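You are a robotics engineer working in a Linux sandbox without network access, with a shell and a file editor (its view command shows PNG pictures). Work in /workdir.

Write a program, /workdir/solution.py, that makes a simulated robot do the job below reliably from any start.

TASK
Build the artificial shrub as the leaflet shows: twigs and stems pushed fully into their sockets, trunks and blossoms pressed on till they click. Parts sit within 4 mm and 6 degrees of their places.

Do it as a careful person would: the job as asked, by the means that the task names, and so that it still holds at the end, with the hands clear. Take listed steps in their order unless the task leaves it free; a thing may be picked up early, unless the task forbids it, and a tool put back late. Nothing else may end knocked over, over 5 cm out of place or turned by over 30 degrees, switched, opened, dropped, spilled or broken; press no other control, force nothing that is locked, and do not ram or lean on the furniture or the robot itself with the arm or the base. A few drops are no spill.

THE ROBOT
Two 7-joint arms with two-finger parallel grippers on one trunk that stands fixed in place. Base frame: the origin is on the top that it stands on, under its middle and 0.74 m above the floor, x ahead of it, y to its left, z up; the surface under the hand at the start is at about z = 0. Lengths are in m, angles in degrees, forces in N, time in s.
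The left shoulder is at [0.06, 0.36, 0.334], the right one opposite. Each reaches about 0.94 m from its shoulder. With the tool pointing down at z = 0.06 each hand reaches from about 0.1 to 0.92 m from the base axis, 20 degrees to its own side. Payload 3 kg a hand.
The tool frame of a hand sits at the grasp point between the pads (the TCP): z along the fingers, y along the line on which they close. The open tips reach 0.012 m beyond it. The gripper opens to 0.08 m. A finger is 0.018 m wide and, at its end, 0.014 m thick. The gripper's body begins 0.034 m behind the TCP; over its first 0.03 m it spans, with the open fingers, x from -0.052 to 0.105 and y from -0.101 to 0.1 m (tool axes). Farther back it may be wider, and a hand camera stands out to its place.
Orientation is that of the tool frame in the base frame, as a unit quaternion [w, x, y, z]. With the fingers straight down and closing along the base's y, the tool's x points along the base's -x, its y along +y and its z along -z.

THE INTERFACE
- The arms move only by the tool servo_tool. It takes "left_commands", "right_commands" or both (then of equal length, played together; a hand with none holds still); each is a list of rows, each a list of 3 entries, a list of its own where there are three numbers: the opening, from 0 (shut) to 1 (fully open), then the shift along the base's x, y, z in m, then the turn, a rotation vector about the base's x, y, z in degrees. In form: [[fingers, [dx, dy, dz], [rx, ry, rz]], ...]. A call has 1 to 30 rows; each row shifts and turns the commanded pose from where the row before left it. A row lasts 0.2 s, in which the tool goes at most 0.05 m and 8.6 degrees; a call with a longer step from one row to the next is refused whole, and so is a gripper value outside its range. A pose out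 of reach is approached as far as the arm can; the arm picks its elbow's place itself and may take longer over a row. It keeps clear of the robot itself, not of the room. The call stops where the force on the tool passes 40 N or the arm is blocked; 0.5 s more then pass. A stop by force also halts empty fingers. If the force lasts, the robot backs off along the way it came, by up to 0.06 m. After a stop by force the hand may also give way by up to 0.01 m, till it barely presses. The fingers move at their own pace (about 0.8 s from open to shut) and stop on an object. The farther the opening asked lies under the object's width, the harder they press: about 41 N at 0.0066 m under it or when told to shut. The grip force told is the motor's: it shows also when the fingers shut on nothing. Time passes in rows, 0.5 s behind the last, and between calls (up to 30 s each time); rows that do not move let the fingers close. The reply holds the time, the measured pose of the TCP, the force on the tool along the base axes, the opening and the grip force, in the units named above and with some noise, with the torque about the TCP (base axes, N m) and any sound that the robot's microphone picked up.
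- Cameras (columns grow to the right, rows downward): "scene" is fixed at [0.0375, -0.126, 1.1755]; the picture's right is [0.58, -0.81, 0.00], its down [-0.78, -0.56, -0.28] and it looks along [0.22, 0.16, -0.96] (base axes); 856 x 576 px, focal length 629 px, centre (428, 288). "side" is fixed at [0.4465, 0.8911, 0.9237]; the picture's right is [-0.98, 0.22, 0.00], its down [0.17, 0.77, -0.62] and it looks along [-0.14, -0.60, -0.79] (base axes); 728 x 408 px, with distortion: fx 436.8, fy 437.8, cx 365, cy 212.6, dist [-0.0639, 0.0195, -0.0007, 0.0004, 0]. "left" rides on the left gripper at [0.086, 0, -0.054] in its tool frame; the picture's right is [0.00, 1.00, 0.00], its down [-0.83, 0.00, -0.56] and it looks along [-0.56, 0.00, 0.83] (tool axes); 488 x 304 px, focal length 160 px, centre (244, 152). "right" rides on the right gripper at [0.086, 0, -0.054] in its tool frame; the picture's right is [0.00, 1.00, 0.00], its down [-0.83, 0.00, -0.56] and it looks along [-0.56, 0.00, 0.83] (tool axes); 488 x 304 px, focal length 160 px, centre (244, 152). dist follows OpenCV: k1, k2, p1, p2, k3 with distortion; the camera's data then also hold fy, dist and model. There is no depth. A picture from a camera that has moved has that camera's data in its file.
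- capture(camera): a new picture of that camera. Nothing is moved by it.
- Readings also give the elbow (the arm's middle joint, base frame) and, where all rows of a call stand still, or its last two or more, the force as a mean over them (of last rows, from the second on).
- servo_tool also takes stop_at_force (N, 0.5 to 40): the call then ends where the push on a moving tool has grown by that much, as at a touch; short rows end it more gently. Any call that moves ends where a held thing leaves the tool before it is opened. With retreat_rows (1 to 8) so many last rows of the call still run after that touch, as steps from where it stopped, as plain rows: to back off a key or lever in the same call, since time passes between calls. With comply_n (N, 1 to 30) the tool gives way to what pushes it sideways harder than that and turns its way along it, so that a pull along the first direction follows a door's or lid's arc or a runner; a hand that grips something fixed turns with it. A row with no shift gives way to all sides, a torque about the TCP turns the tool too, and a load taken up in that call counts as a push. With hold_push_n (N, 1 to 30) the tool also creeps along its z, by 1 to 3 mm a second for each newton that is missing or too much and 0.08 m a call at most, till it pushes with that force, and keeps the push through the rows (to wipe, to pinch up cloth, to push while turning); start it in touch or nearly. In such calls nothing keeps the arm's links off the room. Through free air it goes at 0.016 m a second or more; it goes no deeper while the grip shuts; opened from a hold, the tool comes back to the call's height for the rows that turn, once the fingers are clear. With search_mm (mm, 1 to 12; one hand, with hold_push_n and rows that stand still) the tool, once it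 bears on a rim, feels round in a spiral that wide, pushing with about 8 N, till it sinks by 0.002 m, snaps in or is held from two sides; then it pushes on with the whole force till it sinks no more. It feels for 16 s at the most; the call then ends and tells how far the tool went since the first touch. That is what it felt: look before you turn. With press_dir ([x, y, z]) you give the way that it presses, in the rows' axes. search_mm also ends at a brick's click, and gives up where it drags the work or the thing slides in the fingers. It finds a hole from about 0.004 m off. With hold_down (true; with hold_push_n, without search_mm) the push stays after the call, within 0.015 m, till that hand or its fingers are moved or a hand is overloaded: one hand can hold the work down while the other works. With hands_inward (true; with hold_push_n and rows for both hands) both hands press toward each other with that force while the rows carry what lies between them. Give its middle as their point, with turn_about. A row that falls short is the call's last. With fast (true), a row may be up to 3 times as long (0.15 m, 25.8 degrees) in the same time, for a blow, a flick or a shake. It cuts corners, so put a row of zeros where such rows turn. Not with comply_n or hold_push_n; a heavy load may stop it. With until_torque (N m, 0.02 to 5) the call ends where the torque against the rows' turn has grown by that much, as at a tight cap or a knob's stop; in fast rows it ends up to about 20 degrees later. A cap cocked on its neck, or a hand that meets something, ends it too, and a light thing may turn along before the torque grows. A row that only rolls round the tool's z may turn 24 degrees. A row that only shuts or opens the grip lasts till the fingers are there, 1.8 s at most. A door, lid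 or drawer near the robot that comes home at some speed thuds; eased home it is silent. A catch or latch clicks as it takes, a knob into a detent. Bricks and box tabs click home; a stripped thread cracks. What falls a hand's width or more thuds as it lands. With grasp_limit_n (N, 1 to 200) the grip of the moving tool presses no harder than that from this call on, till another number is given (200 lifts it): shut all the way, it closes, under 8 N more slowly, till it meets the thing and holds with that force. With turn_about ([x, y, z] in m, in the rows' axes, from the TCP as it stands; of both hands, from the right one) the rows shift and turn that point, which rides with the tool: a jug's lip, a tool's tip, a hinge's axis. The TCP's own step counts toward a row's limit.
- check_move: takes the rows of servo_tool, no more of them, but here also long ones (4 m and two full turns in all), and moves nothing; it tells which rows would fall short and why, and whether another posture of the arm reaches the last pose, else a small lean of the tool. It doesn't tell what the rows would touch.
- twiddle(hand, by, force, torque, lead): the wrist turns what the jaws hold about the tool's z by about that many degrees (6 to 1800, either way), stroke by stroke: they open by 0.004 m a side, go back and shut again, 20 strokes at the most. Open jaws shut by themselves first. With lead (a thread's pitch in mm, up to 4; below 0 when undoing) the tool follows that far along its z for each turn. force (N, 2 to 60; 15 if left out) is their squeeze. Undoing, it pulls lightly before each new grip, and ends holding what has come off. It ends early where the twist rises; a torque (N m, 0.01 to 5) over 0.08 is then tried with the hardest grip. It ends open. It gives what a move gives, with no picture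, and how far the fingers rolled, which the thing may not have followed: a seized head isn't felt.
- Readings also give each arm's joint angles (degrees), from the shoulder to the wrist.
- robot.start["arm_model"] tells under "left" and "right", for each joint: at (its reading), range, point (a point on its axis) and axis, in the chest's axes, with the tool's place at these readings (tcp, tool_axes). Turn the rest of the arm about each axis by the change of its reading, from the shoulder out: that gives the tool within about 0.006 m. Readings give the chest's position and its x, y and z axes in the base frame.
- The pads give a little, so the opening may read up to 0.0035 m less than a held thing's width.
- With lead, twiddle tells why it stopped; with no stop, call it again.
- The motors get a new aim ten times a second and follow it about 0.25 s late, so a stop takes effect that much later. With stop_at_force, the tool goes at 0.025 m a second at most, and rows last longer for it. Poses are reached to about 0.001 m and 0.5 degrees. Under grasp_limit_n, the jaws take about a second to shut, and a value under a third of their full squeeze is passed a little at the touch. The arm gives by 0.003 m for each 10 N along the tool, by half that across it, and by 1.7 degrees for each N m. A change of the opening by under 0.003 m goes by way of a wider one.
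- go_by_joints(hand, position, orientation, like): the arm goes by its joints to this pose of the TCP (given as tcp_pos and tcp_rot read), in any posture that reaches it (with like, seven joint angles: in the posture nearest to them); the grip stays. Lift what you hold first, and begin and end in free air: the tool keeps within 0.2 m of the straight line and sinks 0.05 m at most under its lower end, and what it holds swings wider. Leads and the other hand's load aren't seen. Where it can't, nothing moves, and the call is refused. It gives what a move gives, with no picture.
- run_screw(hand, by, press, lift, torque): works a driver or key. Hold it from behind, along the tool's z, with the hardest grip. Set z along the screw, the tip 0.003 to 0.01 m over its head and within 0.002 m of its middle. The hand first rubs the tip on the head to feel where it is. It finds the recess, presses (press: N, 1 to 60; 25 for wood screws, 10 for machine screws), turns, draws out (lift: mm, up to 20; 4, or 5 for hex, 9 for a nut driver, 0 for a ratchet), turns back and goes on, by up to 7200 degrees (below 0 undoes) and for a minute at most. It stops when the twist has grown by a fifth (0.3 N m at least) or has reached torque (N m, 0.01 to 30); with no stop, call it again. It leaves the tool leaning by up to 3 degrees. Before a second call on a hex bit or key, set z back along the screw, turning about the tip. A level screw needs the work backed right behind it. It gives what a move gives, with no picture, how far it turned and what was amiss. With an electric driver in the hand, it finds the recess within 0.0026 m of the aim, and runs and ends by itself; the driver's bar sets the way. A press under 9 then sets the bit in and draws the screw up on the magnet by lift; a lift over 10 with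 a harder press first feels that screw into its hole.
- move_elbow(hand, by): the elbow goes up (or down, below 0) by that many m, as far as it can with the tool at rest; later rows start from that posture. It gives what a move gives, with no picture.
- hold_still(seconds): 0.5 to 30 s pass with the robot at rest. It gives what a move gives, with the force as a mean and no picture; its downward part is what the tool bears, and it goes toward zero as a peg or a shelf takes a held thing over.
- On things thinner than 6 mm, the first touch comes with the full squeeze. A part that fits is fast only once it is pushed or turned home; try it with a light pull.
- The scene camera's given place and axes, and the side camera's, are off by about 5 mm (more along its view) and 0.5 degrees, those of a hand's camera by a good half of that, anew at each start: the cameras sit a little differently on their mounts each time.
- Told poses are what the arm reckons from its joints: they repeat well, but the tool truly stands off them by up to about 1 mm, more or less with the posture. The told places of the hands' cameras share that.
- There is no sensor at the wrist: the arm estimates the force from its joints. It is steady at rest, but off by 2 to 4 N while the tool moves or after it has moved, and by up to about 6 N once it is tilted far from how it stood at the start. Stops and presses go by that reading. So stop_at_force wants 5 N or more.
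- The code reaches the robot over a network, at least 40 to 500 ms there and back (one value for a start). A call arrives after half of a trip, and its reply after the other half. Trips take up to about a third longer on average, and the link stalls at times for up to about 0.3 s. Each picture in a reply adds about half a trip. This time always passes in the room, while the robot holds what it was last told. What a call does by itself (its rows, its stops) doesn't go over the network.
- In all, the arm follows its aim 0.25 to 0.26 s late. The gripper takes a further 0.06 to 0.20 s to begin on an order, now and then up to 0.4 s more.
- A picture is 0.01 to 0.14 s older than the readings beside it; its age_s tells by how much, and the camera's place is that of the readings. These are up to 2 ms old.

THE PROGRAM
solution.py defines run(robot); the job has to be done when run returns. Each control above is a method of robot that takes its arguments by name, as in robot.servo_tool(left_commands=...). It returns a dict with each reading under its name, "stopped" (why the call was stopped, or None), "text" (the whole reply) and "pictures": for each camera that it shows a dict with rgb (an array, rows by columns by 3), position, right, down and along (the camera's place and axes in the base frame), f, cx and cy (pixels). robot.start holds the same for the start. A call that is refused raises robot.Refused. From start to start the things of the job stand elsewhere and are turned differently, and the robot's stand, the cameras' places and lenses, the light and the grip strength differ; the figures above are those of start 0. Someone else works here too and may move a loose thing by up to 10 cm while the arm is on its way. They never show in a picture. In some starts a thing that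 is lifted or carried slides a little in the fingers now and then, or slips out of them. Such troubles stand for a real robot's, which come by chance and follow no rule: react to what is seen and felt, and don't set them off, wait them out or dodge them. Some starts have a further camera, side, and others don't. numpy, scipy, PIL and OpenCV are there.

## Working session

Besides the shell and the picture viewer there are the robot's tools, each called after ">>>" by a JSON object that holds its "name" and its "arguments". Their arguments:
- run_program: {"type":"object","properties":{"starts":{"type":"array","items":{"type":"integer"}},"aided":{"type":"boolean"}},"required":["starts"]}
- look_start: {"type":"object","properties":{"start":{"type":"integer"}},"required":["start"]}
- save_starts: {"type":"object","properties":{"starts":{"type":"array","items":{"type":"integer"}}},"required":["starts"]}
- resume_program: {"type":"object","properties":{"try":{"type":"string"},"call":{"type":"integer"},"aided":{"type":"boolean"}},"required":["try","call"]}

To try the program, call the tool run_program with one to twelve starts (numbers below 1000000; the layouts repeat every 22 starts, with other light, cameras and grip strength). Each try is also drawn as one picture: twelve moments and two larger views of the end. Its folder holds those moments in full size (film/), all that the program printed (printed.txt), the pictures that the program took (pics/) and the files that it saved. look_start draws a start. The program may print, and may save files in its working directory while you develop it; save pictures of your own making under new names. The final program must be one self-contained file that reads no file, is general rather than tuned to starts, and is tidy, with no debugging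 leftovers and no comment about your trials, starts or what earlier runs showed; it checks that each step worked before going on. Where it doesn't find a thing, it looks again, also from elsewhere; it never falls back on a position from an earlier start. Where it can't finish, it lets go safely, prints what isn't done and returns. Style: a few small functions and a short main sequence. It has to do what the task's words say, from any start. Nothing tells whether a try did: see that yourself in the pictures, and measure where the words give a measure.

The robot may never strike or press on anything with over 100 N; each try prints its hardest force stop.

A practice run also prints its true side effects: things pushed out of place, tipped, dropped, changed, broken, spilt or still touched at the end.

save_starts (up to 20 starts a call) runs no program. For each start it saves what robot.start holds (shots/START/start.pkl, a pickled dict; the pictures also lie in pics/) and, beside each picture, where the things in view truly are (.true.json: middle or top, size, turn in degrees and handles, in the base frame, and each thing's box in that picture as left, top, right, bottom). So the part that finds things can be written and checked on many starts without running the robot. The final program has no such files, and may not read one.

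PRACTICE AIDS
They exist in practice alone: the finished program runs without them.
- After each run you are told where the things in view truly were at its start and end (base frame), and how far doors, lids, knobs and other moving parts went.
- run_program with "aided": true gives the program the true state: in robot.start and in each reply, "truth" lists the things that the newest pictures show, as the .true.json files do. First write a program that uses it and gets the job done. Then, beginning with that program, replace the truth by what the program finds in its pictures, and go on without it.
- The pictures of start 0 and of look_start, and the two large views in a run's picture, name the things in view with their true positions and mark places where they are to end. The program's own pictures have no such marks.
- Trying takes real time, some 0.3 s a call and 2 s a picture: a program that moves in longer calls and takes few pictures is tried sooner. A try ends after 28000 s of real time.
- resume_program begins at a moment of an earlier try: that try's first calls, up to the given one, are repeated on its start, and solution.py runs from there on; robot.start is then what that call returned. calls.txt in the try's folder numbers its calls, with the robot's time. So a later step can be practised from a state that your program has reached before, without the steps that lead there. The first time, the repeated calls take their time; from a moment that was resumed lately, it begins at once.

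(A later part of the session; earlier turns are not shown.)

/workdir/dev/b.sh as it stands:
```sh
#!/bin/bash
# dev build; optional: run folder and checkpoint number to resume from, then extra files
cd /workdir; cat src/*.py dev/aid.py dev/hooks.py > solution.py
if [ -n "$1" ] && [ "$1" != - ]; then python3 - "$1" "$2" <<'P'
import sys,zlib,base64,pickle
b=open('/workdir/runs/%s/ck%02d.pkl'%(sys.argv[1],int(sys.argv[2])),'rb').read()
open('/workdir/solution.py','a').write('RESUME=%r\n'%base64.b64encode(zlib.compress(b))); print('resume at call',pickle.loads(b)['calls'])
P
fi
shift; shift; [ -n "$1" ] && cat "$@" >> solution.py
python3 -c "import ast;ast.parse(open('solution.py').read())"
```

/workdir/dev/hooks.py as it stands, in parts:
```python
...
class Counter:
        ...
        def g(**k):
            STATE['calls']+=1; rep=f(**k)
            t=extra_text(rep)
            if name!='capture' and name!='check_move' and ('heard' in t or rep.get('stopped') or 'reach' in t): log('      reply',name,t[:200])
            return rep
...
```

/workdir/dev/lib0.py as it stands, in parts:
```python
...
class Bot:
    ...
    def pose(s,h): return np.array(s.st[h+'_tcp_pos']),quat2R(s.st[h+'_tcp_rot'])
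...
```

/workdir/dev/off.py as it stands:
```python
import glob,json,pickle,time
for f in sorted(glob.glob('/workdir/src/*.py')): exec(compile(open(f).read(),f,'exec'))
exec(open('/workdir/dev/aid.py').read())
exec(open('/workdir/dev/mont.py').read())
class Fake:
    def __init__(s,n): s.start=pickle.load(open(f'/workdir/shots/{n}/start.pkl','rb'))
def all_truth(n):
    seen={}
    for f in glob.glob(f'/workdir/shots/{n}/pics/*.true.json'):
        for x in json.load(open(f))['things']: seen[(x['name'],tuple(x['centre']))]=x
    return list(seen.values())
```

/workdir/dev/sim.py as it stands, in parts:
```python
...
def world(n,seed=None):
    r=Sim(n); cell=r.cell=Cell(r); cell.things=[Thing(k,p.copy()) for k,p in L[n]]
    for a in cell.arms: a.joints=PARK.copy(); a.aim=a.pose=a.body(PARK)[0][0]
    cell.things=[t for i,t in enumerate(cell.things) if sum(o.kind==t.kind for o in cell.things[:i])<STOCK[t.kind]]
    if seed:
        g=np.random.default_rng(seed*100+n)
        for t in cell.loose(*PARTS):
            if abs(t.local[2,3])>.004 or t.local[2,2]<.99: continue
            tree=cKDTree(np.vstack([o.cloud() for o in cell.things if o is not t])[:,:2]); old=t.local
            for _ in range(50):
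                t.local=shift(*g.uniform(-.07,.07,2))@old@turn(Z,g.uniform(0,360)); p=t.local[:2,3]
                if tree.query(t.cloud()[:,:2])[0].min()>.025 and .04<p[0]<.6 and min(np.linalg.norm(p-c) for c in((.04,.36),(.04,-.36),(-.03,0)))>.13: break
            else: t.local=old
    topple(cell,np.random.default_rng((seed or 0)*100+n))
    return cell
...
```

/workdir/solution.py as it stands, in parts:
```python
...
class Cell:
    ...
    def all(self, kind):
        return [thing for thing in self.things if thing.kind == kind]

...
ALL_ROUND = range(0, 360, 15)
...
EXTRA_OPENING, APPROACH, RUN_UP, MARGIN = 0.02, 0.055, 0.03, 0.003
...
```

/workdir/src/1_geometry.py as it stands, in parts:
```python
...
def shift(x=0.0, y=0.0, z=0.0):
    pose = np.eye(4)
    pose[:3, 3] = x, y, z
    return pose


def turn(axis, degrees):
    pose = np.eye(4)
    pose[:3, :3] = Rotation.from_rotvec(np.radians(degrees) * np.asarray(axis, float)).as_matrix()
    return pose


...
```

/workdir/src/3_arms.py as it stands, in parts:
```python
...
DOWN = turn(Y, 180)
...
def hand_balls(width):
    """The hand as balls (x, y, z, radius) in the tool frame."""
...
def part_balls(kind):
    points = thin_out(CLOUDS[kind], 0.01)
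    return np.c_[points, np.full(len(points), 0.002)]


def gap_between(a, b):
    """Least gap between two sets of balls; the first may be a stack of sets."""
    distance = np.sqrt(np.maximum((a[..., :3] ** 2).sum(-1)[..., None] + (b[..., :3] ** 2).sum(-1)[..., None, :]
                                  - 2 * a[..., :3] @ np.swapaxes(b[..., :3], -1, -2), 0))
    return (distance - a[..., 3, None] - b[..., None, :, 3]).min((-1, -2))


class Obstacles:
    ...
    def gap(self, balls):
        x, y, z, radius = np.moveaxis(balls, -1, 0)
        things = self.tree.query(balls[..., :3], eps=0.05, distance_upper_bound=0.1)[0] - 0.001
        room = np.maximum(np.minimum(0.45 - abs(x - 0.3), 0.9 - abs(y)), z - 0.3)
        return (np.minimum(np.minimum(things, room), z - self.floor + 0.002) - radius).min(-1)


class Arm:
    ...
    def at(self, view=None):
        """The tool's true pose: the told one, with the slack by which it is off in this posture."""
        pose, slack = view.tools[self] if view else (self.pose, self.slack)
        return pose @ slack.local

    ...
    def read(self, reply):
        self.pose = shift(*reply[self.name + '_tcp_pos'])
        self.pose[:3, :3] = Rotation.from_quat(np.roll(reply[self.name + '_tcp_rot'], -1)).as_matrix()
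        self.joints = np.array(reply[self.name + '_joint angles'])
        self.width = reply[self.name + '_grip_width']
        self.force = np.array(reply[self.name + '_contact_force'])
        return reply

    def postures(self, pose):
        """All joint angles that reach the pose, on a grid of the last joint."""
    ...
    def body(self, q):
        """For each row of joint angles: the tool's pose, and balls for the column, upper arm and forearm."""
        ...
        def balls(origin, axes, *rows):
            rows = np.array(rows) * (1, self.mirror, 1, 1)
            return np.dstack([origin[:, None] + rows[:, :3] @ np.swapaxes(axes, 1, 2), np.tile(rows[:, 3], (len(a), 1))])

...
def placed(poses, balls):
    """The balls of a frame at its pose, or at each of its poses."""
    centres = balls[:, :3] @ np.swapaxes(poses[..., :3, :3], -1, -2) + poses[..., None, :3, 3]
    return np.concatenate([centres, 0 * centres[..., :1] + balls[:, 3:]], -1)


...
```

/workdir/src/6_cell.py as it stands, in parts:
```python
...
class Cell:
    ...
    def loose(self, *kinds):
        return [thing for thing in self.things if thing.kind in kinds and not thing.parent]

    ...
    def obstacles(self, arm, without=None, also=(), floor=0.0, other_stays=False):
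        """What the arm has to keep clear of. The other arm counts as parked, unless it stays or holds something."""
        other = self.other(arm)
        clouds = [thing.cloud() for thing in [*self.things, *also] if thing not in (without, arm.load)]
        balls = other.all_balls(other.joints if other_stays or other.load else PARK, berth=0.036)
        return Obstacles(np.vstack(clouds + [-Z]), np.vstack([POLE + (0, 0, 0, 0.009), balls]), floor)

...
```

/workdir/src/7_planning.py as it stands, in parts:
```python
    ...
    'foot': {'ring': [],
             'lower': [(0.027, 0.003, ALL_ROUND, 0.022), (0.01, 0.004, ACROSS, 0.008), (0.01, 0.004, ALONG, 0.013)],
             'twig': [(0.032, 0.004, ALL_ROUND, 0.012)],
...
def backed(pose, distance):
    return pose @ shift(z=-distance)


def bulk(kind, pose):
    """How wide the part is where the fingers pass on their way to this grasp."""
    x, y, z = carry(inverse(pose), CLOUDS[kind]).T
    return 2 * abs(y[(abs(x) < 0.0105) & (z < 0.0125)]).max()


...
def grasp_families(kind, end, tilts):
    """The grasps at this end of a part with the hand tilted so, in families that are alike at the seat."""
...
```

```bash
cd /workdir && export OMP_NUM_THREADS=1 OPENBLAS_NUM_THREADS=1; nohup python3 dev/sim.py 1 2 3 4 5 6 8 9 10 12 13 14 15 16 17 18 19 21 > tmp/simA.txt 2>&1 &
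cd /workdir; grep PICK runs/030_start0/printed.txt | head; cat > tmp/l.py <<'E'
import sys; sys.argv=['x']
__name__='x'
exec(open('/workdir/dev/sim.py').read())
for n in (0,20,7):
    cell=world(n); print(n)
    for t in cell.things: print('  ',t.kind,t.at()[:3,3].round(3),t.at()[:3,2].round(2),np.degrees(np.arctan2(*t.local[1::-1,0])).round())
E
python3 tmp/l.py
```

```text
 103 PICK ring [ 0.166 -0.014  0.001] right tilt 0 cost 0.7 [0. 0. 1.]
 150 PICK lower [0.18  0.462 0.   ] left tilt -45 cost 2.1 [ 0. -0.  1.]
 234 PICK lower [0.559 0.191 0.001] right tilt 0 cost -0.6 [ 0. -0.  1.]
 278 PICK twig [0.175 0.223 0.001] left tilt -45 cost 1.9 [-0.   0.9  0.5]
 382 PICK twig [0.521 0.303 0.001] right tilt 15 cost 1.0 [-0.8 -0.   0.6]
 533 PICK twig [0.509 0.479 0.001] left tilt -15 cost 0.5 [-0.1  0.9  0.5]
 628 PICK twig [0.52  0.43  0.001] left tilt -15 cost 0.3 [-0.1  0.9  0.5]
 735 PICK twig [0.516 0.267 0.001] right tilt 15 cost 0.0 [-0.8 -0.   0.6]
 847 PICK twig [0.524 0.433 0.001] left tilt -15 cost 0.2 [-0.1  0.9  0.5]
 940 PICK twig [0.52  0.438 0.001] left tilt -15 cost 0.1 [-0.1  0.9  0.5]
0
   ring [ 0.166 -0.014  0.   ] [0. 0. 1.] -78.0
   twig [0.276 0.627 0.   ] [0. 0. 1.] 117.0
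   twig [0.508 0.479 0.   ] [0. 0. 1.] -49.0
   twig [0.174 0.223 0.   ] [0. 0. 1.] -148.0
   twig [0.522 0.302 0.   ] [0. 0. 1.] -122.0
   stem [0.459 0.13  0.   ] [0. 0. 1.] -5.0
   stem [ 0.43  -0.064  0.001] [0. 0. 1.] -137.0
   stem [ 0.182 -0.15   0.   ] [0. 0. 1.] -169.0
   lower [0.18  0.461 0.   ] [0. 0. 1.] -130.0
   upper [0.155 0.08  0.   ] [0. 0. 1.] 21.0
   blossom [ 0.275 -0.002  0.   ] [0. 0. 1.] -133.0
   blossom [ 0.299 -0.199  0.   ] [0. 0. 1.] 135.0
   blossom [ 0.046 -0.23   0.001] [0. 0. 1.] 132.0
   planter [0.32 0.15 0.  ] [0. 0. 1.] -90.0
   stem block [ 0.382 -0.095  0.   ] [0. 0. 1.] -93.0
   leaflet [ 0.615 -0.193  0.   ] [0. 0. 1.] -88.0
   twig block [0.37 0.42 0.  ] [0. 0. 1.] -90.0
   trunk block [0.259 0.42  0.   ] [0. 0. 1.] -64.0
20
   planter [ 0.32  -0.151  0.   ] [ 0. -0.  1.] 132.0
   stem [ 0.107 -0.215  0.001] [0. 0. 1.] 164.0
   blossom [ 0.281 -0.455  0.001] [0.   0.01 1.  ] 136.0
   stem [ 0.336 -0.368  0.001] [0. 0. 1.] -175.0
   twig [0.345 0.287 0.   ] [-0.  0.  1.] -118.0
   blossom [ 0.356 -0.603  0.001] [ 0.01 -0.02  1.  ] 137.0
   blossom [ 0.206 -0.254 -0.   ] [ 0.01 -0.01  1.  ] 96.0
   twig [0.407 0.034 0.001] [0. 0. 1.] 171.0
   twig [ 0.139 -0.094  0.001] [0. 0. 1.] -100.0
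   ring [ 0.141 -0.58   0.001] [-0.01  0.    1.  ] -66.0
   twig [0.598 0.161 0.001] [-0. -0.  1.] 39.0
   stem [ 0.363 -0.475  0.003] [0.66 0.37 0.66] 149.0
   leaflet [ 0.577 -0.362  0.   ] [0. 0. 1.] -90.0
   twig block [0.371 0.116 0.   ] [0. 0. 1.] 90.0
   upper [0.309 0.11  0.   ] [-0.01 -0.01  1.  ] -114.0
   trunk block [0.214 0.09  0.   ] [0. 0. 1.] 95.0
   lower [0.154 0.162 0.006] [-0.82  0.48  0.31] -112.0
   stem block [ 0.4   -0.387  0.   ] [0. 0. 1.] -74.0
7
   planter [0.32 0.15 0.  ] [-0. -0.  1.] -158.0
   twig [0.459 0.091 0.001] [0. 0. 1.] -19.0
   twig [0.537 0.58  0.001] [ 0. -0.  1.] -173.0
   twig [0.118 0.139 0.001] [ 0. -0.  1.] 152.0
   blossom [ 0.459 -0.216  0.001] [0.01 0.03 1.  ] -26.0
   stem [ 0.447 -0.021  0.001] [-0.  0.  1.] -76.0
   stem [ 0.39  -0.305  0.002] [-0.    0.01  1.  ] -80.0
   blossom [0.16  0.035 0.   ] [-0.03  0.    1.  ] 98.0
   blossom [ 0.16  -0.256  0.001] [-0.02  0.02  1.  ] 91.0
   stem [ 0.255 -0.12   0.001] [0. 0. 1.] 156.0
   ring [ 0.444 -0.119  0.001] [0.01 0.01 1.  ] 24.0
   twig [0.357 0.457 0.011] [0. 0. 1.] -52.0
   leaflet [ 0.618 -0.204  0.   ] [0. 0. 1.] -92.0
   stem block [ 0.36 -0.09  0.  ] [0. 0. 1.] 90.0
   twig block [0.352 0.412 0.   ] [0. 0. 1.] -97.0
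   upper [0.445 0.203 0.   ] [-0. -0.  1.] 114.0
   trunk block [0.231 0.401 0.   ] [0. 0. 1.] 78.0
   lower [0.162 0.501 0.054] [-0.9  -0.19 -0.39] 140.0
```

View /workdir/shots/20/pics/000_scene.png

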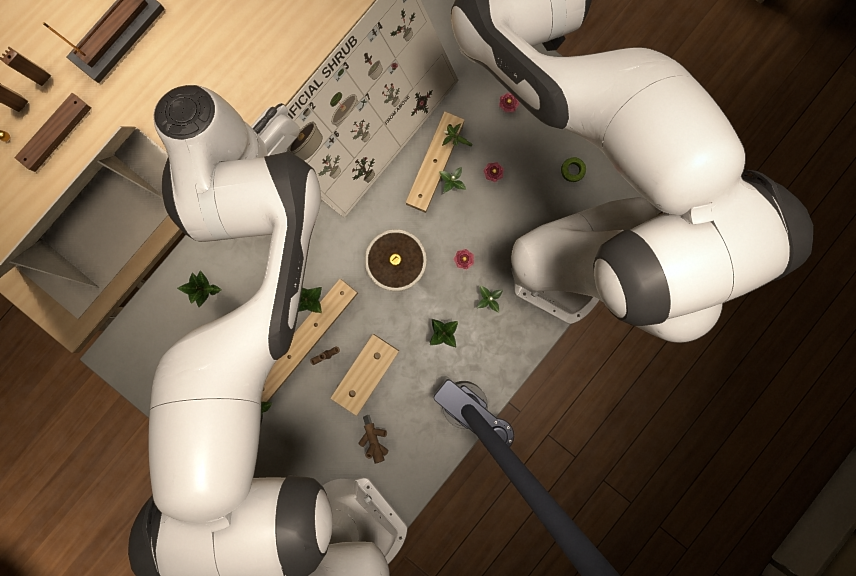

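```bash
cd /workdir && export OMP_NUM_THREADS=1 OPENBLAS_NUM_THREADS=1; cat > tmp/l.py <<'E'
import sys; sys.argv=['x']
__name__='x'
exec(open('/workdir/dev/sim.py').read())
cell=world(20); thing=cell.loose('lower')[0]; print(thing.at().round(3))
for tier in ANYHOW:
  for family in grasp_families('lower',*tier):
    for arm in cell.arms:
        ob=cell.obstacles(arm,thing)
        tools=thing.at()@np.array([g.pose for g in family]); balls=hand_balls(family[0].width+EXTRA_OPENING)
        room=ob.gap(placed(tools,balls))
        for i in np.flatnonzero(room>-0.003):
            tool=tools[i]; q=arm.postures(tool); g=family[i]
            if len(q):
                t,column,upper,fore=arm.body(q); hand=placed(t,balls)
                parts=np.array([gap_between(np.hstack([upper,fore,hand]),ob.balls)-.004,gap_between(hand,np.hstack([column,upper]))-.03,gap_between(fore[:,3:],column)-.02,gap_between(hand[:,balls[:,2]>-.12],fore[:,:6])+.02,ob.gap(np.hstack([upper[:,3:],fore]))-.012]).T
                b=parts[parts.min(1).argmax()]
            print(tier[0],'h %.0f'%(1000*g.pose[2,3]),'tilt %.0f'%np.degrees(np.arctan2(-g.pose[2,0],-g.pose[2,2])),arm.name,'room %.1f'%(room[i]*1000),'z',tool[:3,2].round(2),len(q),(b*1000).round() if len(q) else '')
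E
python3 tmp/l.py | head -70; cat tmp/simA.txt | cut -c1-220
```

```text
[[-0.331  0.469 -0.819  0.154]
 [-0.839  0.251  0.483  0.162]
 [ 0.432  0.847  0.31   0.006]
 [ 0.     0.     0.     1.   ]]
top h 95 tilt 15 left room 3.5 z [ 0.67 -0.53 -0.52] 0 
top h 95 tilt 15 right room 3.5 z [ 0.67 -0.53 -0.52] 24 [-108.  274.  381.  104. -106.]
top h 95 tilt 30 left room 12.8 z [ 0.47 -0.54 -0.69] 0 
top h 95 tilt 30 right room 12.8 z [ 0.47 -0.54 -0.69] 28 [-101.  295.  358.   92.   20.]
top h 95 tilt -30 left room 9.7 z [ 0.47 -0.54 -0.69] 0 
top h 95 tilt -30 right room 9.7 z [ 0.47 -0.54 -0.69] 17 [-101.  274.  405.  107.  -90.]
top h 95 tilt 45 left room 12.8 z [ 0.25 -0.52 -0.82] 0 
top h 95 tilt 45 right room 12.8 z [ 0.25 -0.52 -0.82] 32 [-105.  273.  411.  109.  -85.]
top h 95 tilt -45 left room 12.8 z [ 0.25 -0.52 -0.82] 0 
top h 95 tilt -45 right room 12.8 z [ 0.25 -0.52 -0.82] 18 [-105.  273.  411.  109.  -85.]
top h 95 tilt 60 left room 13.1 z [ 0.   -0.46 -0.89] 0 
top h 95 tilt 60 right room 13.1 z [ 0.   -0.46 -0.89] 33 [-110.  272.  405.  112.  -73.]
top h 95 tilt -60 left room 13.1 z [ 0.   -0.46 -0.89] 0 
top h 95 tilt -60 right room 13.1 z [ 0.   -0.46 -0.89] 18 [-110.  288.  402.  114.  -20.]
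foot h 27 tilt 90 left room -2.7 z [-0.1   0.42 -0.9 ] 32 [ 16.  66.  69. 150.  98.]
foot h 27 tilt 90 right room -2.7 z [-0.1   0.42 -0.9 ] 26 [ 16. 224. 204. 147.  21.]
foot h 27 tilt -90 left room -2.2 z [-0.1   0.42 -0.9 ] 32 [ 16.  54.  69. 150.  98.]
foot h 27 tilt -90 right room -2.2 z [-0.1   0.42 -0.9 ] 26 [ 16. 224. 204. 147.  21.]
top h 95 tilt -75 left room 13.3 z [-0.24 -0.37 -0.9 ] 0 
top h 95 tilt -75 right room 13.3 z [-0.24 -0.37 -0.9 ] 20 [-62. 313. 394. 118.  86.]
top h 95 tilt 75 left room 13.3 z [-0.24 -0.37 -0.9 ] 0 
top h 95 tilt 75 right room 13.3 z [-0.24 -0.37 -0.9 ] 34 [-62. 313. 394. 118.  86.]
```

```bash
cd /workdir && export OMP_NUM_THREADS=1 OPENBLAS_NUM_THREADS=1; cat > tmp/l.py <<'E'
import sys; sys.argv=['x']
__name__='x'
exec(open('/workdir/dev/sim.py').read())
cell=world(20); thing=cell.loose('lower')[0]; kind='lower'
ob=cell.obstacles(cell.arms[0],thing)
for height,short,width in((.027,.003,.022),(.027,.006,.022),(.012,.006,.013)):
 for heading in ALL_ROUND:
  for tilt in (75,90,105,120,-75,-90,-105,-120):
    pose=backed(shift(z=height)@turn(Z,heading)@DOWN@turn(Y,tilt),short); balls=hand_balls(width); body=placed(pose,balls[balls[:,2]<-.03])
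    tool=thing.at()@pose; B=placed(tool,hand_balls(width+.02)); room=ob.gap(B)
    if room>-.005: print(height,short,heading,tilt,'bulk %.1f'%(1000*bulk(kind,pose)),'self %.1f'%(1000*gap_between(body,part_balls(kind))),'room %.1f'%(room*1000),'floor %.1f'%(1000*(B[:,2]-B[:,3]+.002).min()),tool[:3,2].round(2))
E
python3 tmp/l.py | head -90; cat tmp/simA.txt | cut -c1-220
```

```text
0.027 0.003 45 75 bulk 41.5 self 1.7 room -1.6 floor -1.6 [ 0.12  0.28 -0.95]
0.027 0.003 45 90 bulk 24.7 self 9.5 room -2.2 floor -2.2 [-0.1   0.42 -0.9 ]
0.027 0.003 60 75 bulk 42.4 self 9.2 room 5.2 floor 5.2 [-0.02  0.07 -1.  ]
0.027 0.003 60 90 bulk 27.6 self 15.9 room 4.5 floor 4.5 [-0.24  0.2  -0.95]
0.027 0.003 75 75 bulk 38.8 self 16.1 room 1.0 floor 1.0 [-0.14 -0.15 -0.98]
0.027 0.003 75 90 bulk 28.6 self 22.4 room 0.4 floor 0.4 [-0.37 -0.03 -0.93]
0.027 0.003 225 -75 bulk 41.5 self 1.7 room -1.6 floor -1.6 [ 0.12  0.28 -0.95]
0.027 0.003 225 -90 bulk 24.7 self 9.5 room -2.7 floor -2.2 [-0.1   0.42 -0.9 ]
0.027 0.003 240 -75 bulk 42.4 self 0.7 room 5.2 floor 5.2 [-0.02  0.07 -1.  ]
0.027 0.003 240 -90 bulk 27.6 self 15.9 room 0.8 floor 4.5 [-0.24  0.2  -0.95]
0.027 0.003 255 -75 bulk 38.8 self -2.4 room 1.0 floor 1.0 [-0.14 -0.15 -0.98]
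0.027 0.003 255 -90 bulk 28.6 self 12.2 room -1.3 floor 0.4 [-0.37 -0.03 -0.93]
0.027 0.006 45 75 bulk 41.5 self 4.5 room 1.3 floor 1.3 [ 0.12  0.28 -0.95]
0.027 0.006 45 90 bulk 24.7 self 12.0 room 0.5 floor 0.5 [-0.1   0.42 -0.9 ]
0.027 0.006 60 75 bulk 42.4 self 11.9 room 8.2 floor 8.2 [-0.02  0.07 -1.  ]
0.027 0.006 60 90 bulk 27.6 self 18.5 room 7.4 floor 7.4 [-0.24  0.2  -0.95]
0.027 0.006 60 105 bulk 28.5 self 26.3 room -3.9 floor 6.6 [-0.44  0.32 -0.84]
0.027 0.006 75 75 bulk 38.8 self 19.0 room 3.9 floor 3.9 [-0.14 -0.15 -0.98]
0.027 0.006 75 90 bulk 28.6 self 25.2 room 3.2 floor 3.2 [-0.37 -0.03 -0.93]
0.027 0.006 75 105 bulk 28.8 self 27.6 room -4.8 floor 2.4 [-0.57  0.1  -0.82]
0.027 0.006 90 75 bulk 36.5 self 20.9 room -2.7 floor -2.7 [-0.24 -0.37 -0.9 ]
0.027 0.006 90 90 bulk 29.1 self 26.4 room -3.4 floor -3.4 [-0.47 -0.25 -0.85]
0.027 0.006 225 -75 bulk 41.5 self 4.5 room 1.3 floor 1.3 [ 0.12  0.28 -0.95]
0.027 0.006 225 -90 bulk 24.7 self 12.0 room 0.1 floor 0.5 [-0.1   0.42 -0.9 ]
0.027 0.006 240 -75 bulk 42.4 self 3.1 room 8.2 floor 8.2 [-0.02  0.07 -1.  ]
0.027 0.006 240 -90 bulk 27.6 self 18.5 room 4.0 floor 7.4 [-0.24  0.2  -0.95]
0.027 0.006 255 -75 bulk 38.8 self -0.3 room 3.9 floor 3.9 [-0.14 -0.15 -0.98]
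0.027 0.006 255 -90 bulk 28.6 self 14.5 room 1.6 floor 3.2 [-0.37 -0.03 -0.93]
0.027 0.006 270 -75 bulk 36.5 self -5.8 room -2.7 floor -2.7 [-0.24 -0.37 -0.9 ]
0.027 0.006 270 -90 bulk 29.1 self 10.9 room -4.3 floor -3.4 [-0.47 -0.25 -0.85]
0.012 0.006 45 75 bulk 23.8 self 9.9 room -2.1 floor -2.1 [ 0.12  0.28 -0.95]
0.012 0.006 45 90 bulk 23.8 self 22.0 room -2.8 floor -2.8 [-0.1   0.42 -0.9 ]
0.012 0.006 60 75 bulk 23.6 self 15.6 room 3.7 floor 3.7 [-0.02  0.07 -1.  ]
0.012 0.006 60 90 bulk 23.6 self 26.9 room 2.9 floor 2.9 [-0.24  0.2  -0.95]
0.012 0.006 75 75 bulk 23.6 self 16.9 room 0.2 floor 0.2 [-0.14 -0.15 -0.98]
0.012 0.006 75 90 bulk 23.6 self 24.6 room -0.6 floor -0.6 [-0.37 -0.03 -0.93]
0.012 0.006 225 -75 bulk 23.8 self 9.9 room -2.1 floor -2.1 [ 0.12  0.28 -0.95]
0.012 0.006 225 -90 bulk 23.8 self 18.5 room -4.9 floor -2.8 [-0.1   0.42 -0.9 ]
0.012 0.006 240 -75 bulk 23.6 self 9.2 room 3.7 floor 3.7 [-0.02  0.07 -1.  ]
0.012 0.006 240 -90 bulk 23.6 self 26.3 room -1.2 floor 2.9 [-0.24  0.2  -0.95]
0.012 0.006 255 -75 bulk 23.6 self 6.0 room 0.2 floor 0.2 [-0.14 -0.15 -0.98]
0.012 0.006 255 -90 bulk 23.6 self 23.8 room -1.2 floor -0.6 [-0.37 -0.03 -0.93]
1 ok 40s hops 122 path 54 riR-15 loR15 twR0 >aside twL-15 twR15 twL0 twL-30 upR15 (r117) (r248) stL-15 (r82) stR0 stL-15 blR15 (r79) (r134) blL0 blL15
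```

```bash
cd /workdir && export OMP_NUM_THREADS=1 OPENBLAS_NUM_THREADS=1; sed -i "s/'lower': \[(0.027, 0.003, ALL_ROUND, 0.022)/'lower': [(0.025, 0.004, ALL_ROUND, 0.023)/" src/7_planning.py; timeout 250 python3 dev/sim.py -v 20 | cut -c1-200;  cat tmp/simA.txt | cut -c1-220; bash dev/b.sh
```

```text
   0 PICK ring [ 0.141 -0.58   0.001] right tilt -15 h 18 cost 2.3 [ 0. -0.  1.]
   1 PICK lower [0.154 0.162 0.006] right tilt -90 h 25 cost 0.3 None
   1 PICK lower [0.42 0.   0.42] left tilt 0 h 95 cost -0.2 None
   2 ASIDE lower [[0.0, 0.0, 1.0], [0.56, -0.031, 0.0]] 12
   3 PICK lower [ 0.56  -0.031  0.   ] left tilt 0 h 95 cost -0.8 [ 0. -0.  1.]
   7 PICK blossom [ 0.206 -0.254 -0.   ] left tilt 15 h 19 cost 0.4 None
   8 ASIDE blossom [[-0.0, -0.0, 1.0], [0.56, -0.031, 0.0]] 12
  15 PICK twig [0.407 0.034 0.001] right tilt 0 h 133 cost -0.6 [-0.6  0.7  0.5]
  15   route 70
  21 PICK twig [0.345 0.287 0.   ] right tilt 0 h 133 cost -0.6 [ 0.6 -0.7  0.5]
  25 PICK twig [0.598 0.161 0.001] left tilt 0 h 133 cost -0.6 [0.6 0.5 0.6]
  27 PICK twig [ 0.139 -0.094  0.001] left tilt 0 h 133 cost -0.2 None
  48 ASIDE twig [[0.0, -0.0, 1.0], [0.52, 0.129, 0.0]] 12
  51 PICK twig [0.52  0.129 0.   ] left tilt 0 h 133 cost -0.5 None
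  71 ASIDE twig [[-0.0, -0.0, 1.0], [0.52, 0.129, 0.0]] 12
  73 PICK twig [0.52  0.129 0.   ] left tilt 0 h 133 cost -0.5 None
  93 ASIDE twig [[-0.0, 0.0, 1.0], [0.52, 0.129, 0.0]] 12
  96 PICK blossom [ 0.56  -0.031  0.   ] left tilt 0 h 19 cost 0.1 None
  97 ASIDE blossom [[-0.0, -0.0, 1.0], [0.56, -0.031, 0.0]] 12
 100 PICK twig [0.52  0.129 0.   ] left tilt 0 h 133 cost -0.3 None
 119 ASIDE twig [[0.0, -0.0, 1.0], [0.52, 0.129, 0.0]] 12
 122 PICK blossom [ 0.56  -0.031  0.   ] left tilt 0 h 19 cost 0.0 None
 123 ASIDE blossom [[-0.0, 0.0, 1.0], [0.56, -0.031, 0.0]] 12
 127 PICK blossom [ 0.56  -0.031  0.   ] left tilt 0 h 19 cost 0.1 None
 127 ASIDE blossom [[-0.0, -0.0, 1.0], [0.56, -0.031, -0.0]] 12
Setback: no twig can be got at.
Setback: no twig can be got at.
Setback: no twig can be got at.
Setback: no twig can be got at.
Setback: no twig can be got at.
20 FAIL 140s hops 77 path 29 riR-15 loR-90f loL0 >aside loL0 blL15 >aside twR0 (r70) twR0 twL0 twL0 >aside twL0 >aside twL0 >aside blL0 >aside twL0 >aside blL0 >aside blL0 >aside
1 ok 40s hops 122 path 54 riR-15 loR15 twR0 >aside twL-15 twR15 twL0 twL-30 upR15 (r117) (r248) stL-15 (r82) stR0 stL-15 blR15 (r79) (r134) blL0 blL15
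2 ok 48s hops 122 path 55 riR-15 loR15 twR0 >aside stL15 >aside twR-15 twL15 twR0 twR15 upL-15 (r74) stR-15 stR0 stR-45 blR-15 blL0 (r201) blR-15
3 ok 55s hops 135 path 61 riR-15 loR15 stL0 >aside upL0 >aside blL0 >aside twR-15 twR15 twL-15 (r83) twR0 upL0 stL0 stR15 stL15 (r127) blR15 (r70) blL0 (r115) blR-15
4 ok 45s hops 105 path 46 riR-15 loR15 twR0 >aside twR0 >aside twR-15 twR15 twL-15 (r139) twR0 upR15 stL0 stR-15 stL15 (r152) blL0 (r122) blR0 blR-30
```

```bash
cd /workdir && export OMP_NUM_THREADS=1 OPENBLAS_NUM_THREADS=1; python3 - <<'E'
p='dev/sim.py'; s=open(p).read()
s=s.replace("    if seed:\n","    p=cell.all('planter')[0]; p.local=shift(*p.local[:2,3])@turn(Z,-90)\n    if seed:\n")
open(p,'w').write(s)
E
nohup python3 dev/sim.py 20 7 > tmp/simB.txt 2>&1 &
sleep 1
```

```text
(no output)
```

>>> {"name": "run_program", "arguments": {"starts": [0,7,20,6], "aided": true}}

```text
start 0: the program ran to its end; ended at 1451 s after 1018 calls; force stops 0; side effects: none; picture: runs/032_start0/film.png
truly, at the start (base frame, m): green moss ring middle [0.166, -0.014, 0.008], turned -78.0 degrees; leafy twig middle [0.276, 0.627, 0.076], turned 117.0 degrees; leafy twig middle [0.508, 0.479, 0.076], turned -49.0 degrees; leafy twig middle [0.174, 0.223, 0.076], turned -148.0 degrees; leafy twig middle [0.522, 0.302, 0.076], turned -122.0 degrees; flower stem middle [0.459, 0.13, 0.045], turned -5.0 degrees; flower stem middle [0.43, -0.064, 0.045], turned -137.0 degrees; flower stem middle [0.182, -0.15, 0.045], turned -169.0 degrees; long lower trunk middle [0.18, 0.461, 0.053], turned -130.0 degrees; short upper trunk middle [0.155, 0.08, 0.04], turned 21.0 degrees; pink camellia blossom middle [0.275, -0.002, 0.015], turned -133.0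 degrees; pink camellia blossom middle [0.299, -0.199, 0.015], turned 135.0 degrees; pink camellia blossom middle [0.046, -0.23, 0.015], turned 132.0 degrees; leaflet middle [0.615, -0.193, 0.133], turned -88.0 degrees; stem block middle [0.382, -0.095, 0.013], turned -93.0 degrees; twig block middle [0.37, 0.42, 0.013], turned -90.0 degrees
truly, at the end (base frame, m): green moss ring middle [0.321, 0.15, 0.074], turned -109.0 degrees; leafy twig middle [0.564, 0.192, 0.076], turned 29.0 degrees; leafy twig middle [0.508, 0.479, 0.076], turned -49.0 degrees; leafy twig middle [0.174, 0.223, 0.076], turned -148.0 degrees; leafy twig middle [0.522, 0.302, 0.076], turned -122.0 degrees; flower stem middle [0.459, 0.13, 0.045], turned -5.0 degrees; flower stem middle [0.43, -0.064, 0.045], turned -137.0 degrees; flower stem middle [0.182, -0.15, 0.045], turned -169.0 degrees; long lower trunk middle [0.176, 0.428, 0.023], turned 169.0 degrees; short upper trunk middle [0.155, 0.08, 0.04], turned 21.0 degrees; pink camellia blossom middle [0.275, -0.002, 0.015], turned -133.0 degrees; pink camellia blossom middle [0.299, -0.199, 0.015], turned 135.0 degrees; pink camellia blossom middle [0.046, -0.23, 0.015], turned 132.0 degrees
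 1.6]
 894 calibrated 0.78 [ 82.5   0.9 -53.1] [ 88.3  -0.1 -58.6]
 894 slot 90.53221235579744
 894 CHECKPOINT 15 call 831
Setback: no lower can be got at.
 939     settle planter [0.62]
 939     settle twig [0.86]
 939     settle twig [0.86]
 940     settle twig [0.83]
 940     settle stem [0.81]
 940     settle stem [0.83]
 940     settle blossom [0.79]
 940     settle stem [0.75]
 940     settle blossom [0.81]
 940     settle blossom [0.76]
 940     settle twig [0.84]
 940     settle upper [0.83]
 940     settle twig block [0.94]
 940     settle stem block [0.82]
 940     settle trunk block [0.85]
 941     settle lower [0.45 0.45 0.44 0.45 0.45]
 941     settle ring [0.59]
 941   seat ring 0.59 [-0.7 -0.3 -0.   0.   0.1 -1.4]
 945     settle lower [0.45 0.16 0.45 0.44 0.45 0.45]
 979 calibrated 0.79 [ 82.5   1.  -53.1] [ 88.5  -0.2 -58.7]
 980 slot 89.06327473990473
 980 CHECKPOINT 16 call 895
Setback: no lower can be got at.
1015     settle planter [0.62]
1016     settle twig [0.85]
1016     settle twig [0.83]
1016     settle twig [0.81]
1016     settle stem [0.81]
1016     settle stem [0.81]
1016     settle blossom [0.8]
1016     settle stem [0.77]
1016     settle blossom [0.8]
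1016     settle blossom [0.72]
1016     settle twig [0.85]
1016     settle upper [0.83]
1016     settle twig block [0.89]
1017     settle stem block [0.87]
1017     settle trunk block [0.79]
1017     settle lower [0.54 0.54 0.54 0.54 0.54]
1018     settle ring [0.55 0.55 0.55 0.57 0.57]
1018   seat ring 0.55 [-0.5 -0.3  0.   0.1  1.6  0.4]
1046 calibrated 0.79 [ 82.7   1.1 -52.8] [ 88.4  -0.3 -58.5]
1046 slot 89.42408615217613
1046 CHECKPOINT 17 call 956
Setback: no lower can be got at.
1089     settle planter [0.61]
1089     settle twig [0.85]
1089     settle twig [0.86]
1089     settle twig [0.83]
1089     settle stem [0.81]
1089     settle stem [0.83]
1089     settle blossom [0.84]
1089     settle stem [0.78]
1089     settle blossom [0.8]
1090     settle blossom [0.74]
1090     settle twig [0.86]
1090     settle upper [0.81]
1090     settle twig block [0.93]
1090     settle stem block [0.8]
1090     settle trunk block [0.81]
1090     settle lower [0.56]
1090     settle ring [0.57]
1090   seat ring 0.57 [-0.7 -0.2 -0.1  0.5  0.3 -1.1]
1115 calibrated 0.78 [ 82.4   1.  -53.1] [ 88.3   0.1 -58.7]
1115 slot 90.0678898787815
1115 CHECKPOINT 18 call 1016
Setback: no lower can be got at.
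Not put on: lower, twig, twig, twig, twig, upper, stem, stem, stem, blossom, blossom, blossom.

start 7: the program ran to its end; ended at 763 s after 599 calls; force stops 0; side effects: none; picture: runs/032_start7/film.png
truly, at the start (base frame, m): green moss ring middle [0.443, -0.117, 0.008], turned 105.0 degrees; leafy twig middle [0.536, 0.578, 0.076], turned -173.0 degrees; leafy twig middle [0.357, 0.456, 0.086], turned -52.0 degrees; leafy twig middle [0.459, 0.092, 0.076], turned 161.0 degrees; leafy twig middle [0.119, 0.139, 0.076], turned -28.0 degrees; flower stem middle [0.255, -0.119, 0.045], turned 156.0 degrees; flower stem middle [0.447, -0.02, 0.045], turned 104.0 degrees; flower stem middle [0.39, -0.303, 0.045], turned 100.0 degrees; long lower trunk middle [0.115, 0.491, 0.033], turned -40.0 degrees; short upper trunk middle [0.444, 0.203, 0.04], turned -66.0 degrees; pink camellia blossom middle [0.16, -0.254, 0.015], turned 45.0 degrees; pink camellia blossom middle [0.458, -0.214, 0.015], turned -90.0 degrees; pink camellia blossom middle [0.16, 0.036, 0.015], turned 98.0 degrees; leaflet middle [0.619, -0.202, 0.133], turned -92.0 degrees; twig block middle [0.351, 0.411, 0.013], turned -97.0 degrees; leaflet middle [0.896, 0.5, 0.133], turned 90.0 degrees
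truly, at the end (base frame, m): green moss ring middle [0.32, 0.149, 0.074], turned 153.0 degrees; leafy twig middle [0.324, 0.234, 0.136], turned 162.0 degrees; leafy twig middle [0.317, 0.062, 0.136], turned 30.0 degrees; leafy twig middle [0.243, 0.152, 0.179], turned -114.0 degrees; leafy twig middle [0.398, 0.146, 0.179], turned -70.0 degrees; flower stem middle [0.322, 0.197, 0.214], turned -36.0 degrees; flower stem middle [0.319, 0.099, 0.214], turned 41.0 degrees; flower stem middle [0.32, 0.148, 0.253], turned 118.0 degrees; long lower trunk middle [0.32, 0.148, 0.111], turned -92.0 degrees; short upper trunk middle [0.32, 0.148, 0.188], turned -92.0 degrees; pink camellia blossom middle [0.317, 0.06, 0.246], turned 132.0 degrees; pink camellia blossom middle [0.32, 0.148, 0.303], turned -25.0 degrees; pink camellia blossom middle [0.323, 0.236, 0.246], turned 164.0 degrees
]
 552   in hand [ 2.9 -0.4 -2.8  0.  -3.2  1. ]
 552        held blossom err [-0.8 -0.9  0.6] tilt 47/50 | 
 553     settle planter [0.45 0.45 0.45 0.46 0.45]
 553   measured 0.62 [-3.5 -2.6 40.1] tilt 3.6 grip [ 0.  -0.   0.   0.   0.1  0. ]
 553        measured blossom err [-0.8 -0.8  0.6] tilt 47/50 | stem err [-0.7 -0.3  0.3] tilt 51/51
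 555   measured 0.63 [-0.3  0.2 20.6] tilt 0.2 grip [0.  0.  0.  0.  0.1 0.1]
 555        measured blossom err [-0.4 -1.1  0.4] tilt 51/53 | stem err [-0.7 -0.3  0.4] tilt 51/51
 556   measured 0.64 [-0.2 -0.4 13.4] tilt 0.2 grip [ 0.   0.   0.  -0.   0.1  0.3]
 556        measured blossom err [-0.9 -0.4  0.2] tilt 51/53 | stem err [-0.8 -0.4  0.5] tilt 51/51
 558     push to 8.0 F -0.2 lag 0.0
 558     push to 6.4 F -0.7 lag 0.4
 559     push to 4.4 F -0.4 lag 0.4
 560     push to 3.6 F -0.2 lag 0.6
 561     push to 1.9 F 0.2 lag 0.4
 562       reply servo_tool heard: snap
 562     push to 0.3 F 0.8 lag 0.3
 562   ended at 0.3 F 0.9 True
 563     settle blossom [0.57]
 563   seated 0.57 [-0.4 -0.1  0.3 -0.7  0.8  2.7]
 563        seated blossom err [-0.1 -0.6  0.5] tilt 51/51 | 
 597     settle planter [0.51 0.51 0.51 0.51 0.51]
 597     settle stem block [0.81]
 597     settle twig block [0.78]
 597     settle trunk block [0.71]
 597     settle twig [0.55]
 597   seat twig 0.55 [ 0.4 -0.3  0.5 -2.2 -1.2 11.2]
 598     settle twig [0.61]
 598   seat twig 0.61 [  0.2   0.1   0.3   2.3  -1.2 -11.1]
 600     settle twig [0.54 0.54 0.54 0.33 0.28 0.17 0.17 0.13 0.17 0.54 0.54 0.54 0.55]
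 600   seat twig 0.54 [ 0.1  0.2 -0.2  2.   1.2 10.8]
 600     settle blossom [0.46 0.46 0.46 0.47 0.46]
 600   seat blossom 0.46 [ 0.4 -0.2  0.4  0.8 -0.8  1.3]
 600     settle blossom [0.59]
 600   seat blossom 0.59 [ 0.2  0.1  0.2  0.8  0.9 -3.3]
 600     settle stem [0.6]
 600   seat stem 0.60 [-0.1 -0.4  0.2 -1.5 -1.2 -2.3]
 600     settle stem [0.6]
 600   seat stem 0.60 [-0.5 -0.9  0.4 -2.1  2.2 -4.1]
 601     settle stem [0.57]
 601   seat stem 0.57 [ 0.2  0.1  0.3  0.3 -0.1  0.3]
 601     settle ring [0.3  0.3  0.29 0.29 0.29]
 601   seat ring 0.30 [-0.2 -0.2  0.2  0.4 -0.7  1.9]
 601     settle blossom [0.59]
 601   seat blossom 0.59 [ 0.1  0.  -0.  -0.8 -0.9 -0.2]
 602     settle twig [0.6]
 602   seat twig 0.60 [-0.2 -0.5 -0.  -1.6  2.3 -3.9]
 602     settle upper [0.62]
 602   seat upper 0.62 [-0.  -0.   0.1 -0.   0.  -0. ]
 603     settle lower [0.59]
 603   seat lower 0.59 [ 0.1 -0.1  0.1 -0.  -0.   0. ]
The shrub is built.

start 20: the program ran to its end; ended at 1051 s after 754 calls; force stops 0; side effects: none; picture: runs/032_start20/film.png
truly, at the start (base frame, m): green moss ring middle [0.142, -0.578, 0.008], turned -39.0 degrees; leafy twig middle [0.345, 0.287, 0.076], turned 62.0 degrees; leafy twig middle [0.597, 0.161, 0.076], turned -141.0 degrees; leafy twig middle [0.407, 0.034, 0.076], turned -9.0 degrees; leafy twig middle [0.14, -0.094, 0.076], turned -100.0 degrees; flower stem middle [0.336, -0.367, 0.045], turned -175.0 degrees; flower stem middle [0.108, -0.215, 0.045], turned 164.0 degrees; flower stem middle [0.392, -0.458, 0.032], turned 149.0 degrees; long lower trunk middle [0.111, 0.187, 0.022], turned -112.0 degrees; short upper trunk middle [0.308, 0.11, 0.04], turned 66.0 degrees; pink camellia blossom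 middle [0.206, -0.253, 0.015], turned -11.0 degrees; pink camellia blossom middle [0.281, -0.453, 0.015], turned -123.0 degrees; pink camellia blossom middle [0.356, -0.602, 0.015], turned 5.0 degrees; leaflet middle [0.578, -0.363, 0.133], turned -90.0 degrees; stem block middle [0.4, -0.385, 0.013], turned -73.0 degrees; weighted white planter middle [0.32, -0.15, 0.04], turned -90.0 degrees
truly, at the end (base frame, m): green moss ring middle [0.32, -0.151, 0.074], turned 84.0 degrees; leafy twig middle [0.319, -0.064, 0.136], turned 33.0 degrees; leafy twig middle [0.243, -0.151, 0.179], turned -68.0 degrees; leafy twig middle [0.321, -0.236, 0.136], turned -147.0 degrees; leafy twig middle [0.397, -0.15, 0.179], turned -107.0 degrees; flower stem middle [0.32, -0.101, 0.214], turned 22.0 degrees; flower stem middle [0.32, -0.199, 0.214], turned 91.0 degrees; flower stem middle [0.32, -0.15, 0.253], turned -45.0 degrees; long lower trunk middle [0.32, -0.15, 0.111], turned 91.0 degrees; short upper trunk middle [0.32, -0.15, 0.188], turned 90.0 degrees; pink camellia blossom middle [0.32, -0.062, 0.246], turned 53.0 degrees; pink camellia blossom middle [0.32, -0.15, 0.303], turned -40.0 degrees; pink camellia blossom middle [0.321, -0.238, 0.246], turned 24.0 degrees
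ilt 1/0 | stem err [-0.1  1.4  0.5] tilt 1/0
 748   measured 0.61 [ 0.3  0.3 21.5] tilt 0.9 grip [-0.3 -0.4 -0.5 -0.2 -1.4 -0.4]
 748        measured blossom err [0.4 1.6 1.4] tilt 1/0 | stem err [0.1 1.5 0.5] tilt 1/0
 750   measured 0.60 [ 0.2  0.2 13.3] tilt 0.2 grip [-0.3 -0.4 -0.5 -0.2 -1.6 -0.4]
 750        measured blossom err [0.6 2.1 1.1] tilt 1/1 | stem err [0.2 1.5 0.5] tilt 1/0
 753     push to 8.2 F -0.3 lag 0.2
 754     push to 5.7 F 0.4 lag -0.3
 756     push to 4.1 F 1.4 lag 0.1
 758     push to 3.0 F 0.9 lag 0.0
 759     push to 1.4 F 0.4 lag -0.1
 761     push to 0.5 F 1.9 lag 0.5
 762       reply servo_tool heard: snap
 762     push to -0.1 F 4.3 lag 1.4
 762   ended at -0.1 F 4.3 True
 767     settle blossom [0.54 0.5  0.51 0.49 0.51]
 767   seated 0.54 [ 0.3 -0.2  0.3 -0.6  0.7  2.3]
 767        seated blossom err [0.3 1.  1.1] tilt 1/0 | 
 827     settle planter [0.51 0.51 0.51 0.51 0.51]
 827     settle twig block [0.77]
 827     settle trunk block [0.64]
 827     settle stem block [0.8]
 827     settle stem [0.58]
 827   seat stem 0.58 [ 0.6  0.   0.4  0.6 -2.6  0.6]
 829     settle stem [0.51 0.45 0.44 0.35 0.38 0.34 0.35 0.36 0.37 0.5  0.5  0.5  0.5 ]
 829   seat stem 0.51 [-0.4  0.2  0.2 -1.   1.6  1.6]
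 830     settle blossom [0.47 0.49 0.49 0.49 0.48]
 830   seat blossom 0.47 [ 0.4 -0.5 -0.1  1.4  0.6  1.9]
 830     settle blossom [0.54 0.55 0.54 0.56 0.52]
 830   seat blossom 0.54 [-0.1  0.3 -0.  -0.1 -1.9 -2.7]
 831     settle blossom [0.45 0.47 0.46 0.45 0.45]
 831   seat blossom 0.45 [-0.4  0.8 -0.   1.3 -1.7  1.2]
 831     settle twig [0.69]
 831   seat twig 0.69 [-0.  -0.   0.3 -1.8 -1.2  2.9]
 833     settle twig [0.5  0.49 0.49 0.24 0.22 0.13 0.17 0.13 0.11 0.5  0.49 0.49 0.49]
 833   seat twig 0.50 [ 0.2  0.4 -1.7  2.  -1.7 -2. ]
 833     settle twig [0.67]
 833   seat twig 0.67 [ 0.2 -0.1 -0.3  1.9 -1.5 -3.4]
 835     settle twig [0.54 0.52 0.54 0.19 0.22 0.18 0.2  0.12 0.14 0.53 0.55 0.53 0.53]
 835   seat twig 0.54 [ -1.   -0.4   0.2  -2.3   1.3 -10.2]
 836     settle stem [0.54 0.37 0.4  0.38 0.39 0.38 0.38 0.39 0.41 0.53 0.54 0.53 0.53]
 836   seat stem 0.54 [-0.2  0.5 -0.3  0.5  0.1 -0.2]
 837     settle ring [0.35 0.34 0.34 0.34 0.33]
 837   seat ring 0.35 [ 0.2 -0.2  0.5  0.7  2.5  1.3]
 838     settle upper [0.51 0.51 0.5  0.51 0.2 ]
 838   seat upper 0.51 [-0.3 -0.4 -0.1 -0.3  0.2 -0.3]
 841     settle lower [0.49 0.49 0.5  0.18 0.49]
 841   seat lower 0.49 [ 0.8  0.5  0.1  0.1 -0.3 -0.1]
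The shrub is built.

start 6: the program ran to its end; ended at 855 s after 649 calls; force stops 0; side effects: none; picture: runs/032_start6/film.png
truly, at the start (base frame, m): green moss ring middle [0.119, -0.598, 0.008], turned -28.0 degrees; leafy twig middle [0.38, 0.307, 0.076], turned -42.0 degrees; leafy twig middle [0.462, 0.18, 0.086], turned -29.0 degrees; leafy twig middle [0.488, 0.092, 0.086], turned -29.0 degrees; leafy twig middle [0.513, 0.003, 0.086], turned -29.0 degrees; flower stem middle [0.43, -0.345, 0.045], turned 88.0 degrees; flower stem middle [0.378, -0.515, 0.017], turned 137.0 degrees; flower stem middle [0.242, -0.551, 0.045], turned 20.0 degrees; long lower trunk middle [0.232, 0.259, 0.053], turned -177.0 degrees; short upper trunk middle [0.167, 0.057, 0.04], turned -93.0 degrees; pink camellia blossom middle [0.166, -0.178, 0.015], turned -169.0 degrees; pink camellia blossom middle [0.438, -0.232, 0.015], turned -150.0 degrees; pink camellia blossom middle [0.218, -0.299, 0.015], turned -178.0 degrees; twig block middle [0.475, 0.136, 0.013], turned -74.0 degrees; weighted white planter middle [0.32, -0.15, 0.04], turned -90.0 degrees; leaflet middle [0.604, -0.44, 0.133], turned -87.0 degrees
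truly, at the end (base frame, m): green moss ring middle [0.32, -0.15, 0.074], turned 97.0 degrees; leafy twig middle [0.397, -0.15, 0.179], turned -89.0 degrees; leafy twig middle [0.32, -0.064, 0.136], turned -5.0 degrees; leafy twig middle [0.242, -0.151, 0.179], turned -68.0 degrees; leafy twig middle [0.321, -0.236, 0.136], turned -147.0 degrees; flower stem middle [0.32, -0.199, 0.214], turned 72.0 degrees; flower stem middle [0.32, -0.101, 0.214], turned 7.0 degrees; flower stem middle [0.32, -0.15, 0.253], turned 45.0 degrees; long lower trunk middle [0.32, -0.15, 0.111], turned -90.0 degrees; short upper trunk middle [0.32, -0.15, 0.188], turned -90.0 degrees; pink camellia blossom middle [0.32, -0.062, 0.246], turned -64.0 degrees; pink camellia blossom middle [0.32, -0.15, 0.303], turned -110.0 degrees; pink camellia blossom middle [0.32, -0.238, 0.246], turned -57.0 degrees
  0.  -0.  -0. ]
 673     settle twig [0.1  0.08 0.09]
 673     settle twig [0.01 0.01 0.01]
 674     settle twig [0.1  0.08 0.08]
 675     settle twig [0.03 0.05 0.04]
 676     settle twig [0.07 0.06 0.07]
 676     settle blossom [0.]
 676   seat blossom 0.00 [ 0. -0. -0.  0.  0.  0.]
 679     settle twig [0. 0. 0. 0. 0. 0. 0. 0. 0.]
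 679   seat twig 0.00 [-0. -0. -0.  0.  0. -0.]
 683     settle twig [0.08 0.07 0.07]
 683     settle twig [0.09 0.09 0.08]
 684     settle twig [0.08 0.07 0.07]
 685     settle twig [0.01 0.01 0.01]
 685     settle twig [0.04 0.05 0.05]
 686     settle twig [0.1  0.08 0.11 0.1  0.11 0.09 0.1 ]
 688     settle twig [0. 0. 0. 0. 0. 0. 0. 0. 0.]
 688   seat twig 0.00 [ 0.  0. -0. -0.  0.  0.]
 691     settle twig [0.12 0.11 0.07 0.12 0.12 0.11 0.1 ]
 692     settle twig [0.02 0.01 0.04]
 693     settle twig [0.05 0.07 0.06]
 693     settle twig [0.05 0.05 0.04]
 694     settle twig [0.09 0.08 0.07]
 695     settle twig [0.06 0.09 0.08]
 695     settle blossom [0.]
 695   seat blossom 0.00 [-0.  -0.  -0.   0.2 -0.  -0. ]
 698     settle stem [0. 0. 0. 0. 0. 0. 0. 0. 0.]
 698   seat stem 0.00 [ 0.  0.  0. -0. -0.  0.]
 702     settle stem [0.01 0.01]
 703     settle stem [0.03 0.04]
 703     settle stem [0.05 0.05]
 703     settle blossom [0.]
 703   seat blossom 0.00 [ 0.  0. -0.  0. -0.  0.]
 707     settle ring [0.]
 707   seat ring 0.00 [0. 0. 0. 0. 0. 0.]
 710     settle ring [0.12 0.11 0.12 0.11 0.11]
 711     settle lower [0.]
 711   seat lower 0.00 [-0.   0.  -0.  -0.2  0.   0.1]
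 714     settle lower [0.04 0.02]
 715     settle lower [0.1  0.12]
 715     settle lower [0.04 0.03]
 716     settle lower [0.1  0.09]
 716     settle upper [0.]
 716   seat upper 0.00 [-0.  -0.   0.   0.2 -0.1 -0.4]
 720     settle upper [0.02]
 720     settle upper [0.12 0.13 0.14 0.12 0.12]
 721     settle upper [0.1]
 721     settle upper [0.03]
 722     settle upper [0.11 0.13 0.11 0.09 0.13]
 722     settle upper [0.04]
 723     settle upper [0.15 0.15 0.16 0.15 0.15]
 723     settle stem [0. 0. 0. 0. 0. 0. 0. 0. 0.]
 723   seat stem 0.00 [ 0. -0.  0.  0.  0.  0.]
 726     settle stem [0.01 0.01]
 727     settle stem [0.03 0.03]
 727     settle stem [0.05 0.07]
 728     settle stem [0.01 0.01]
 728     settle stem [0. 0. 0. 0. 0. 0. 0. 0. 0.]
 728   seat stem 0.00 [-0.  0. -0. -0.  0.  0.]
 731     settle stem [0.01 0.01]
 731     settle stem [0.03 0.03]
 732     settle stem [0.06 0.06]
 732     settle stem [0.01 0.01]
The shrub is built.
```

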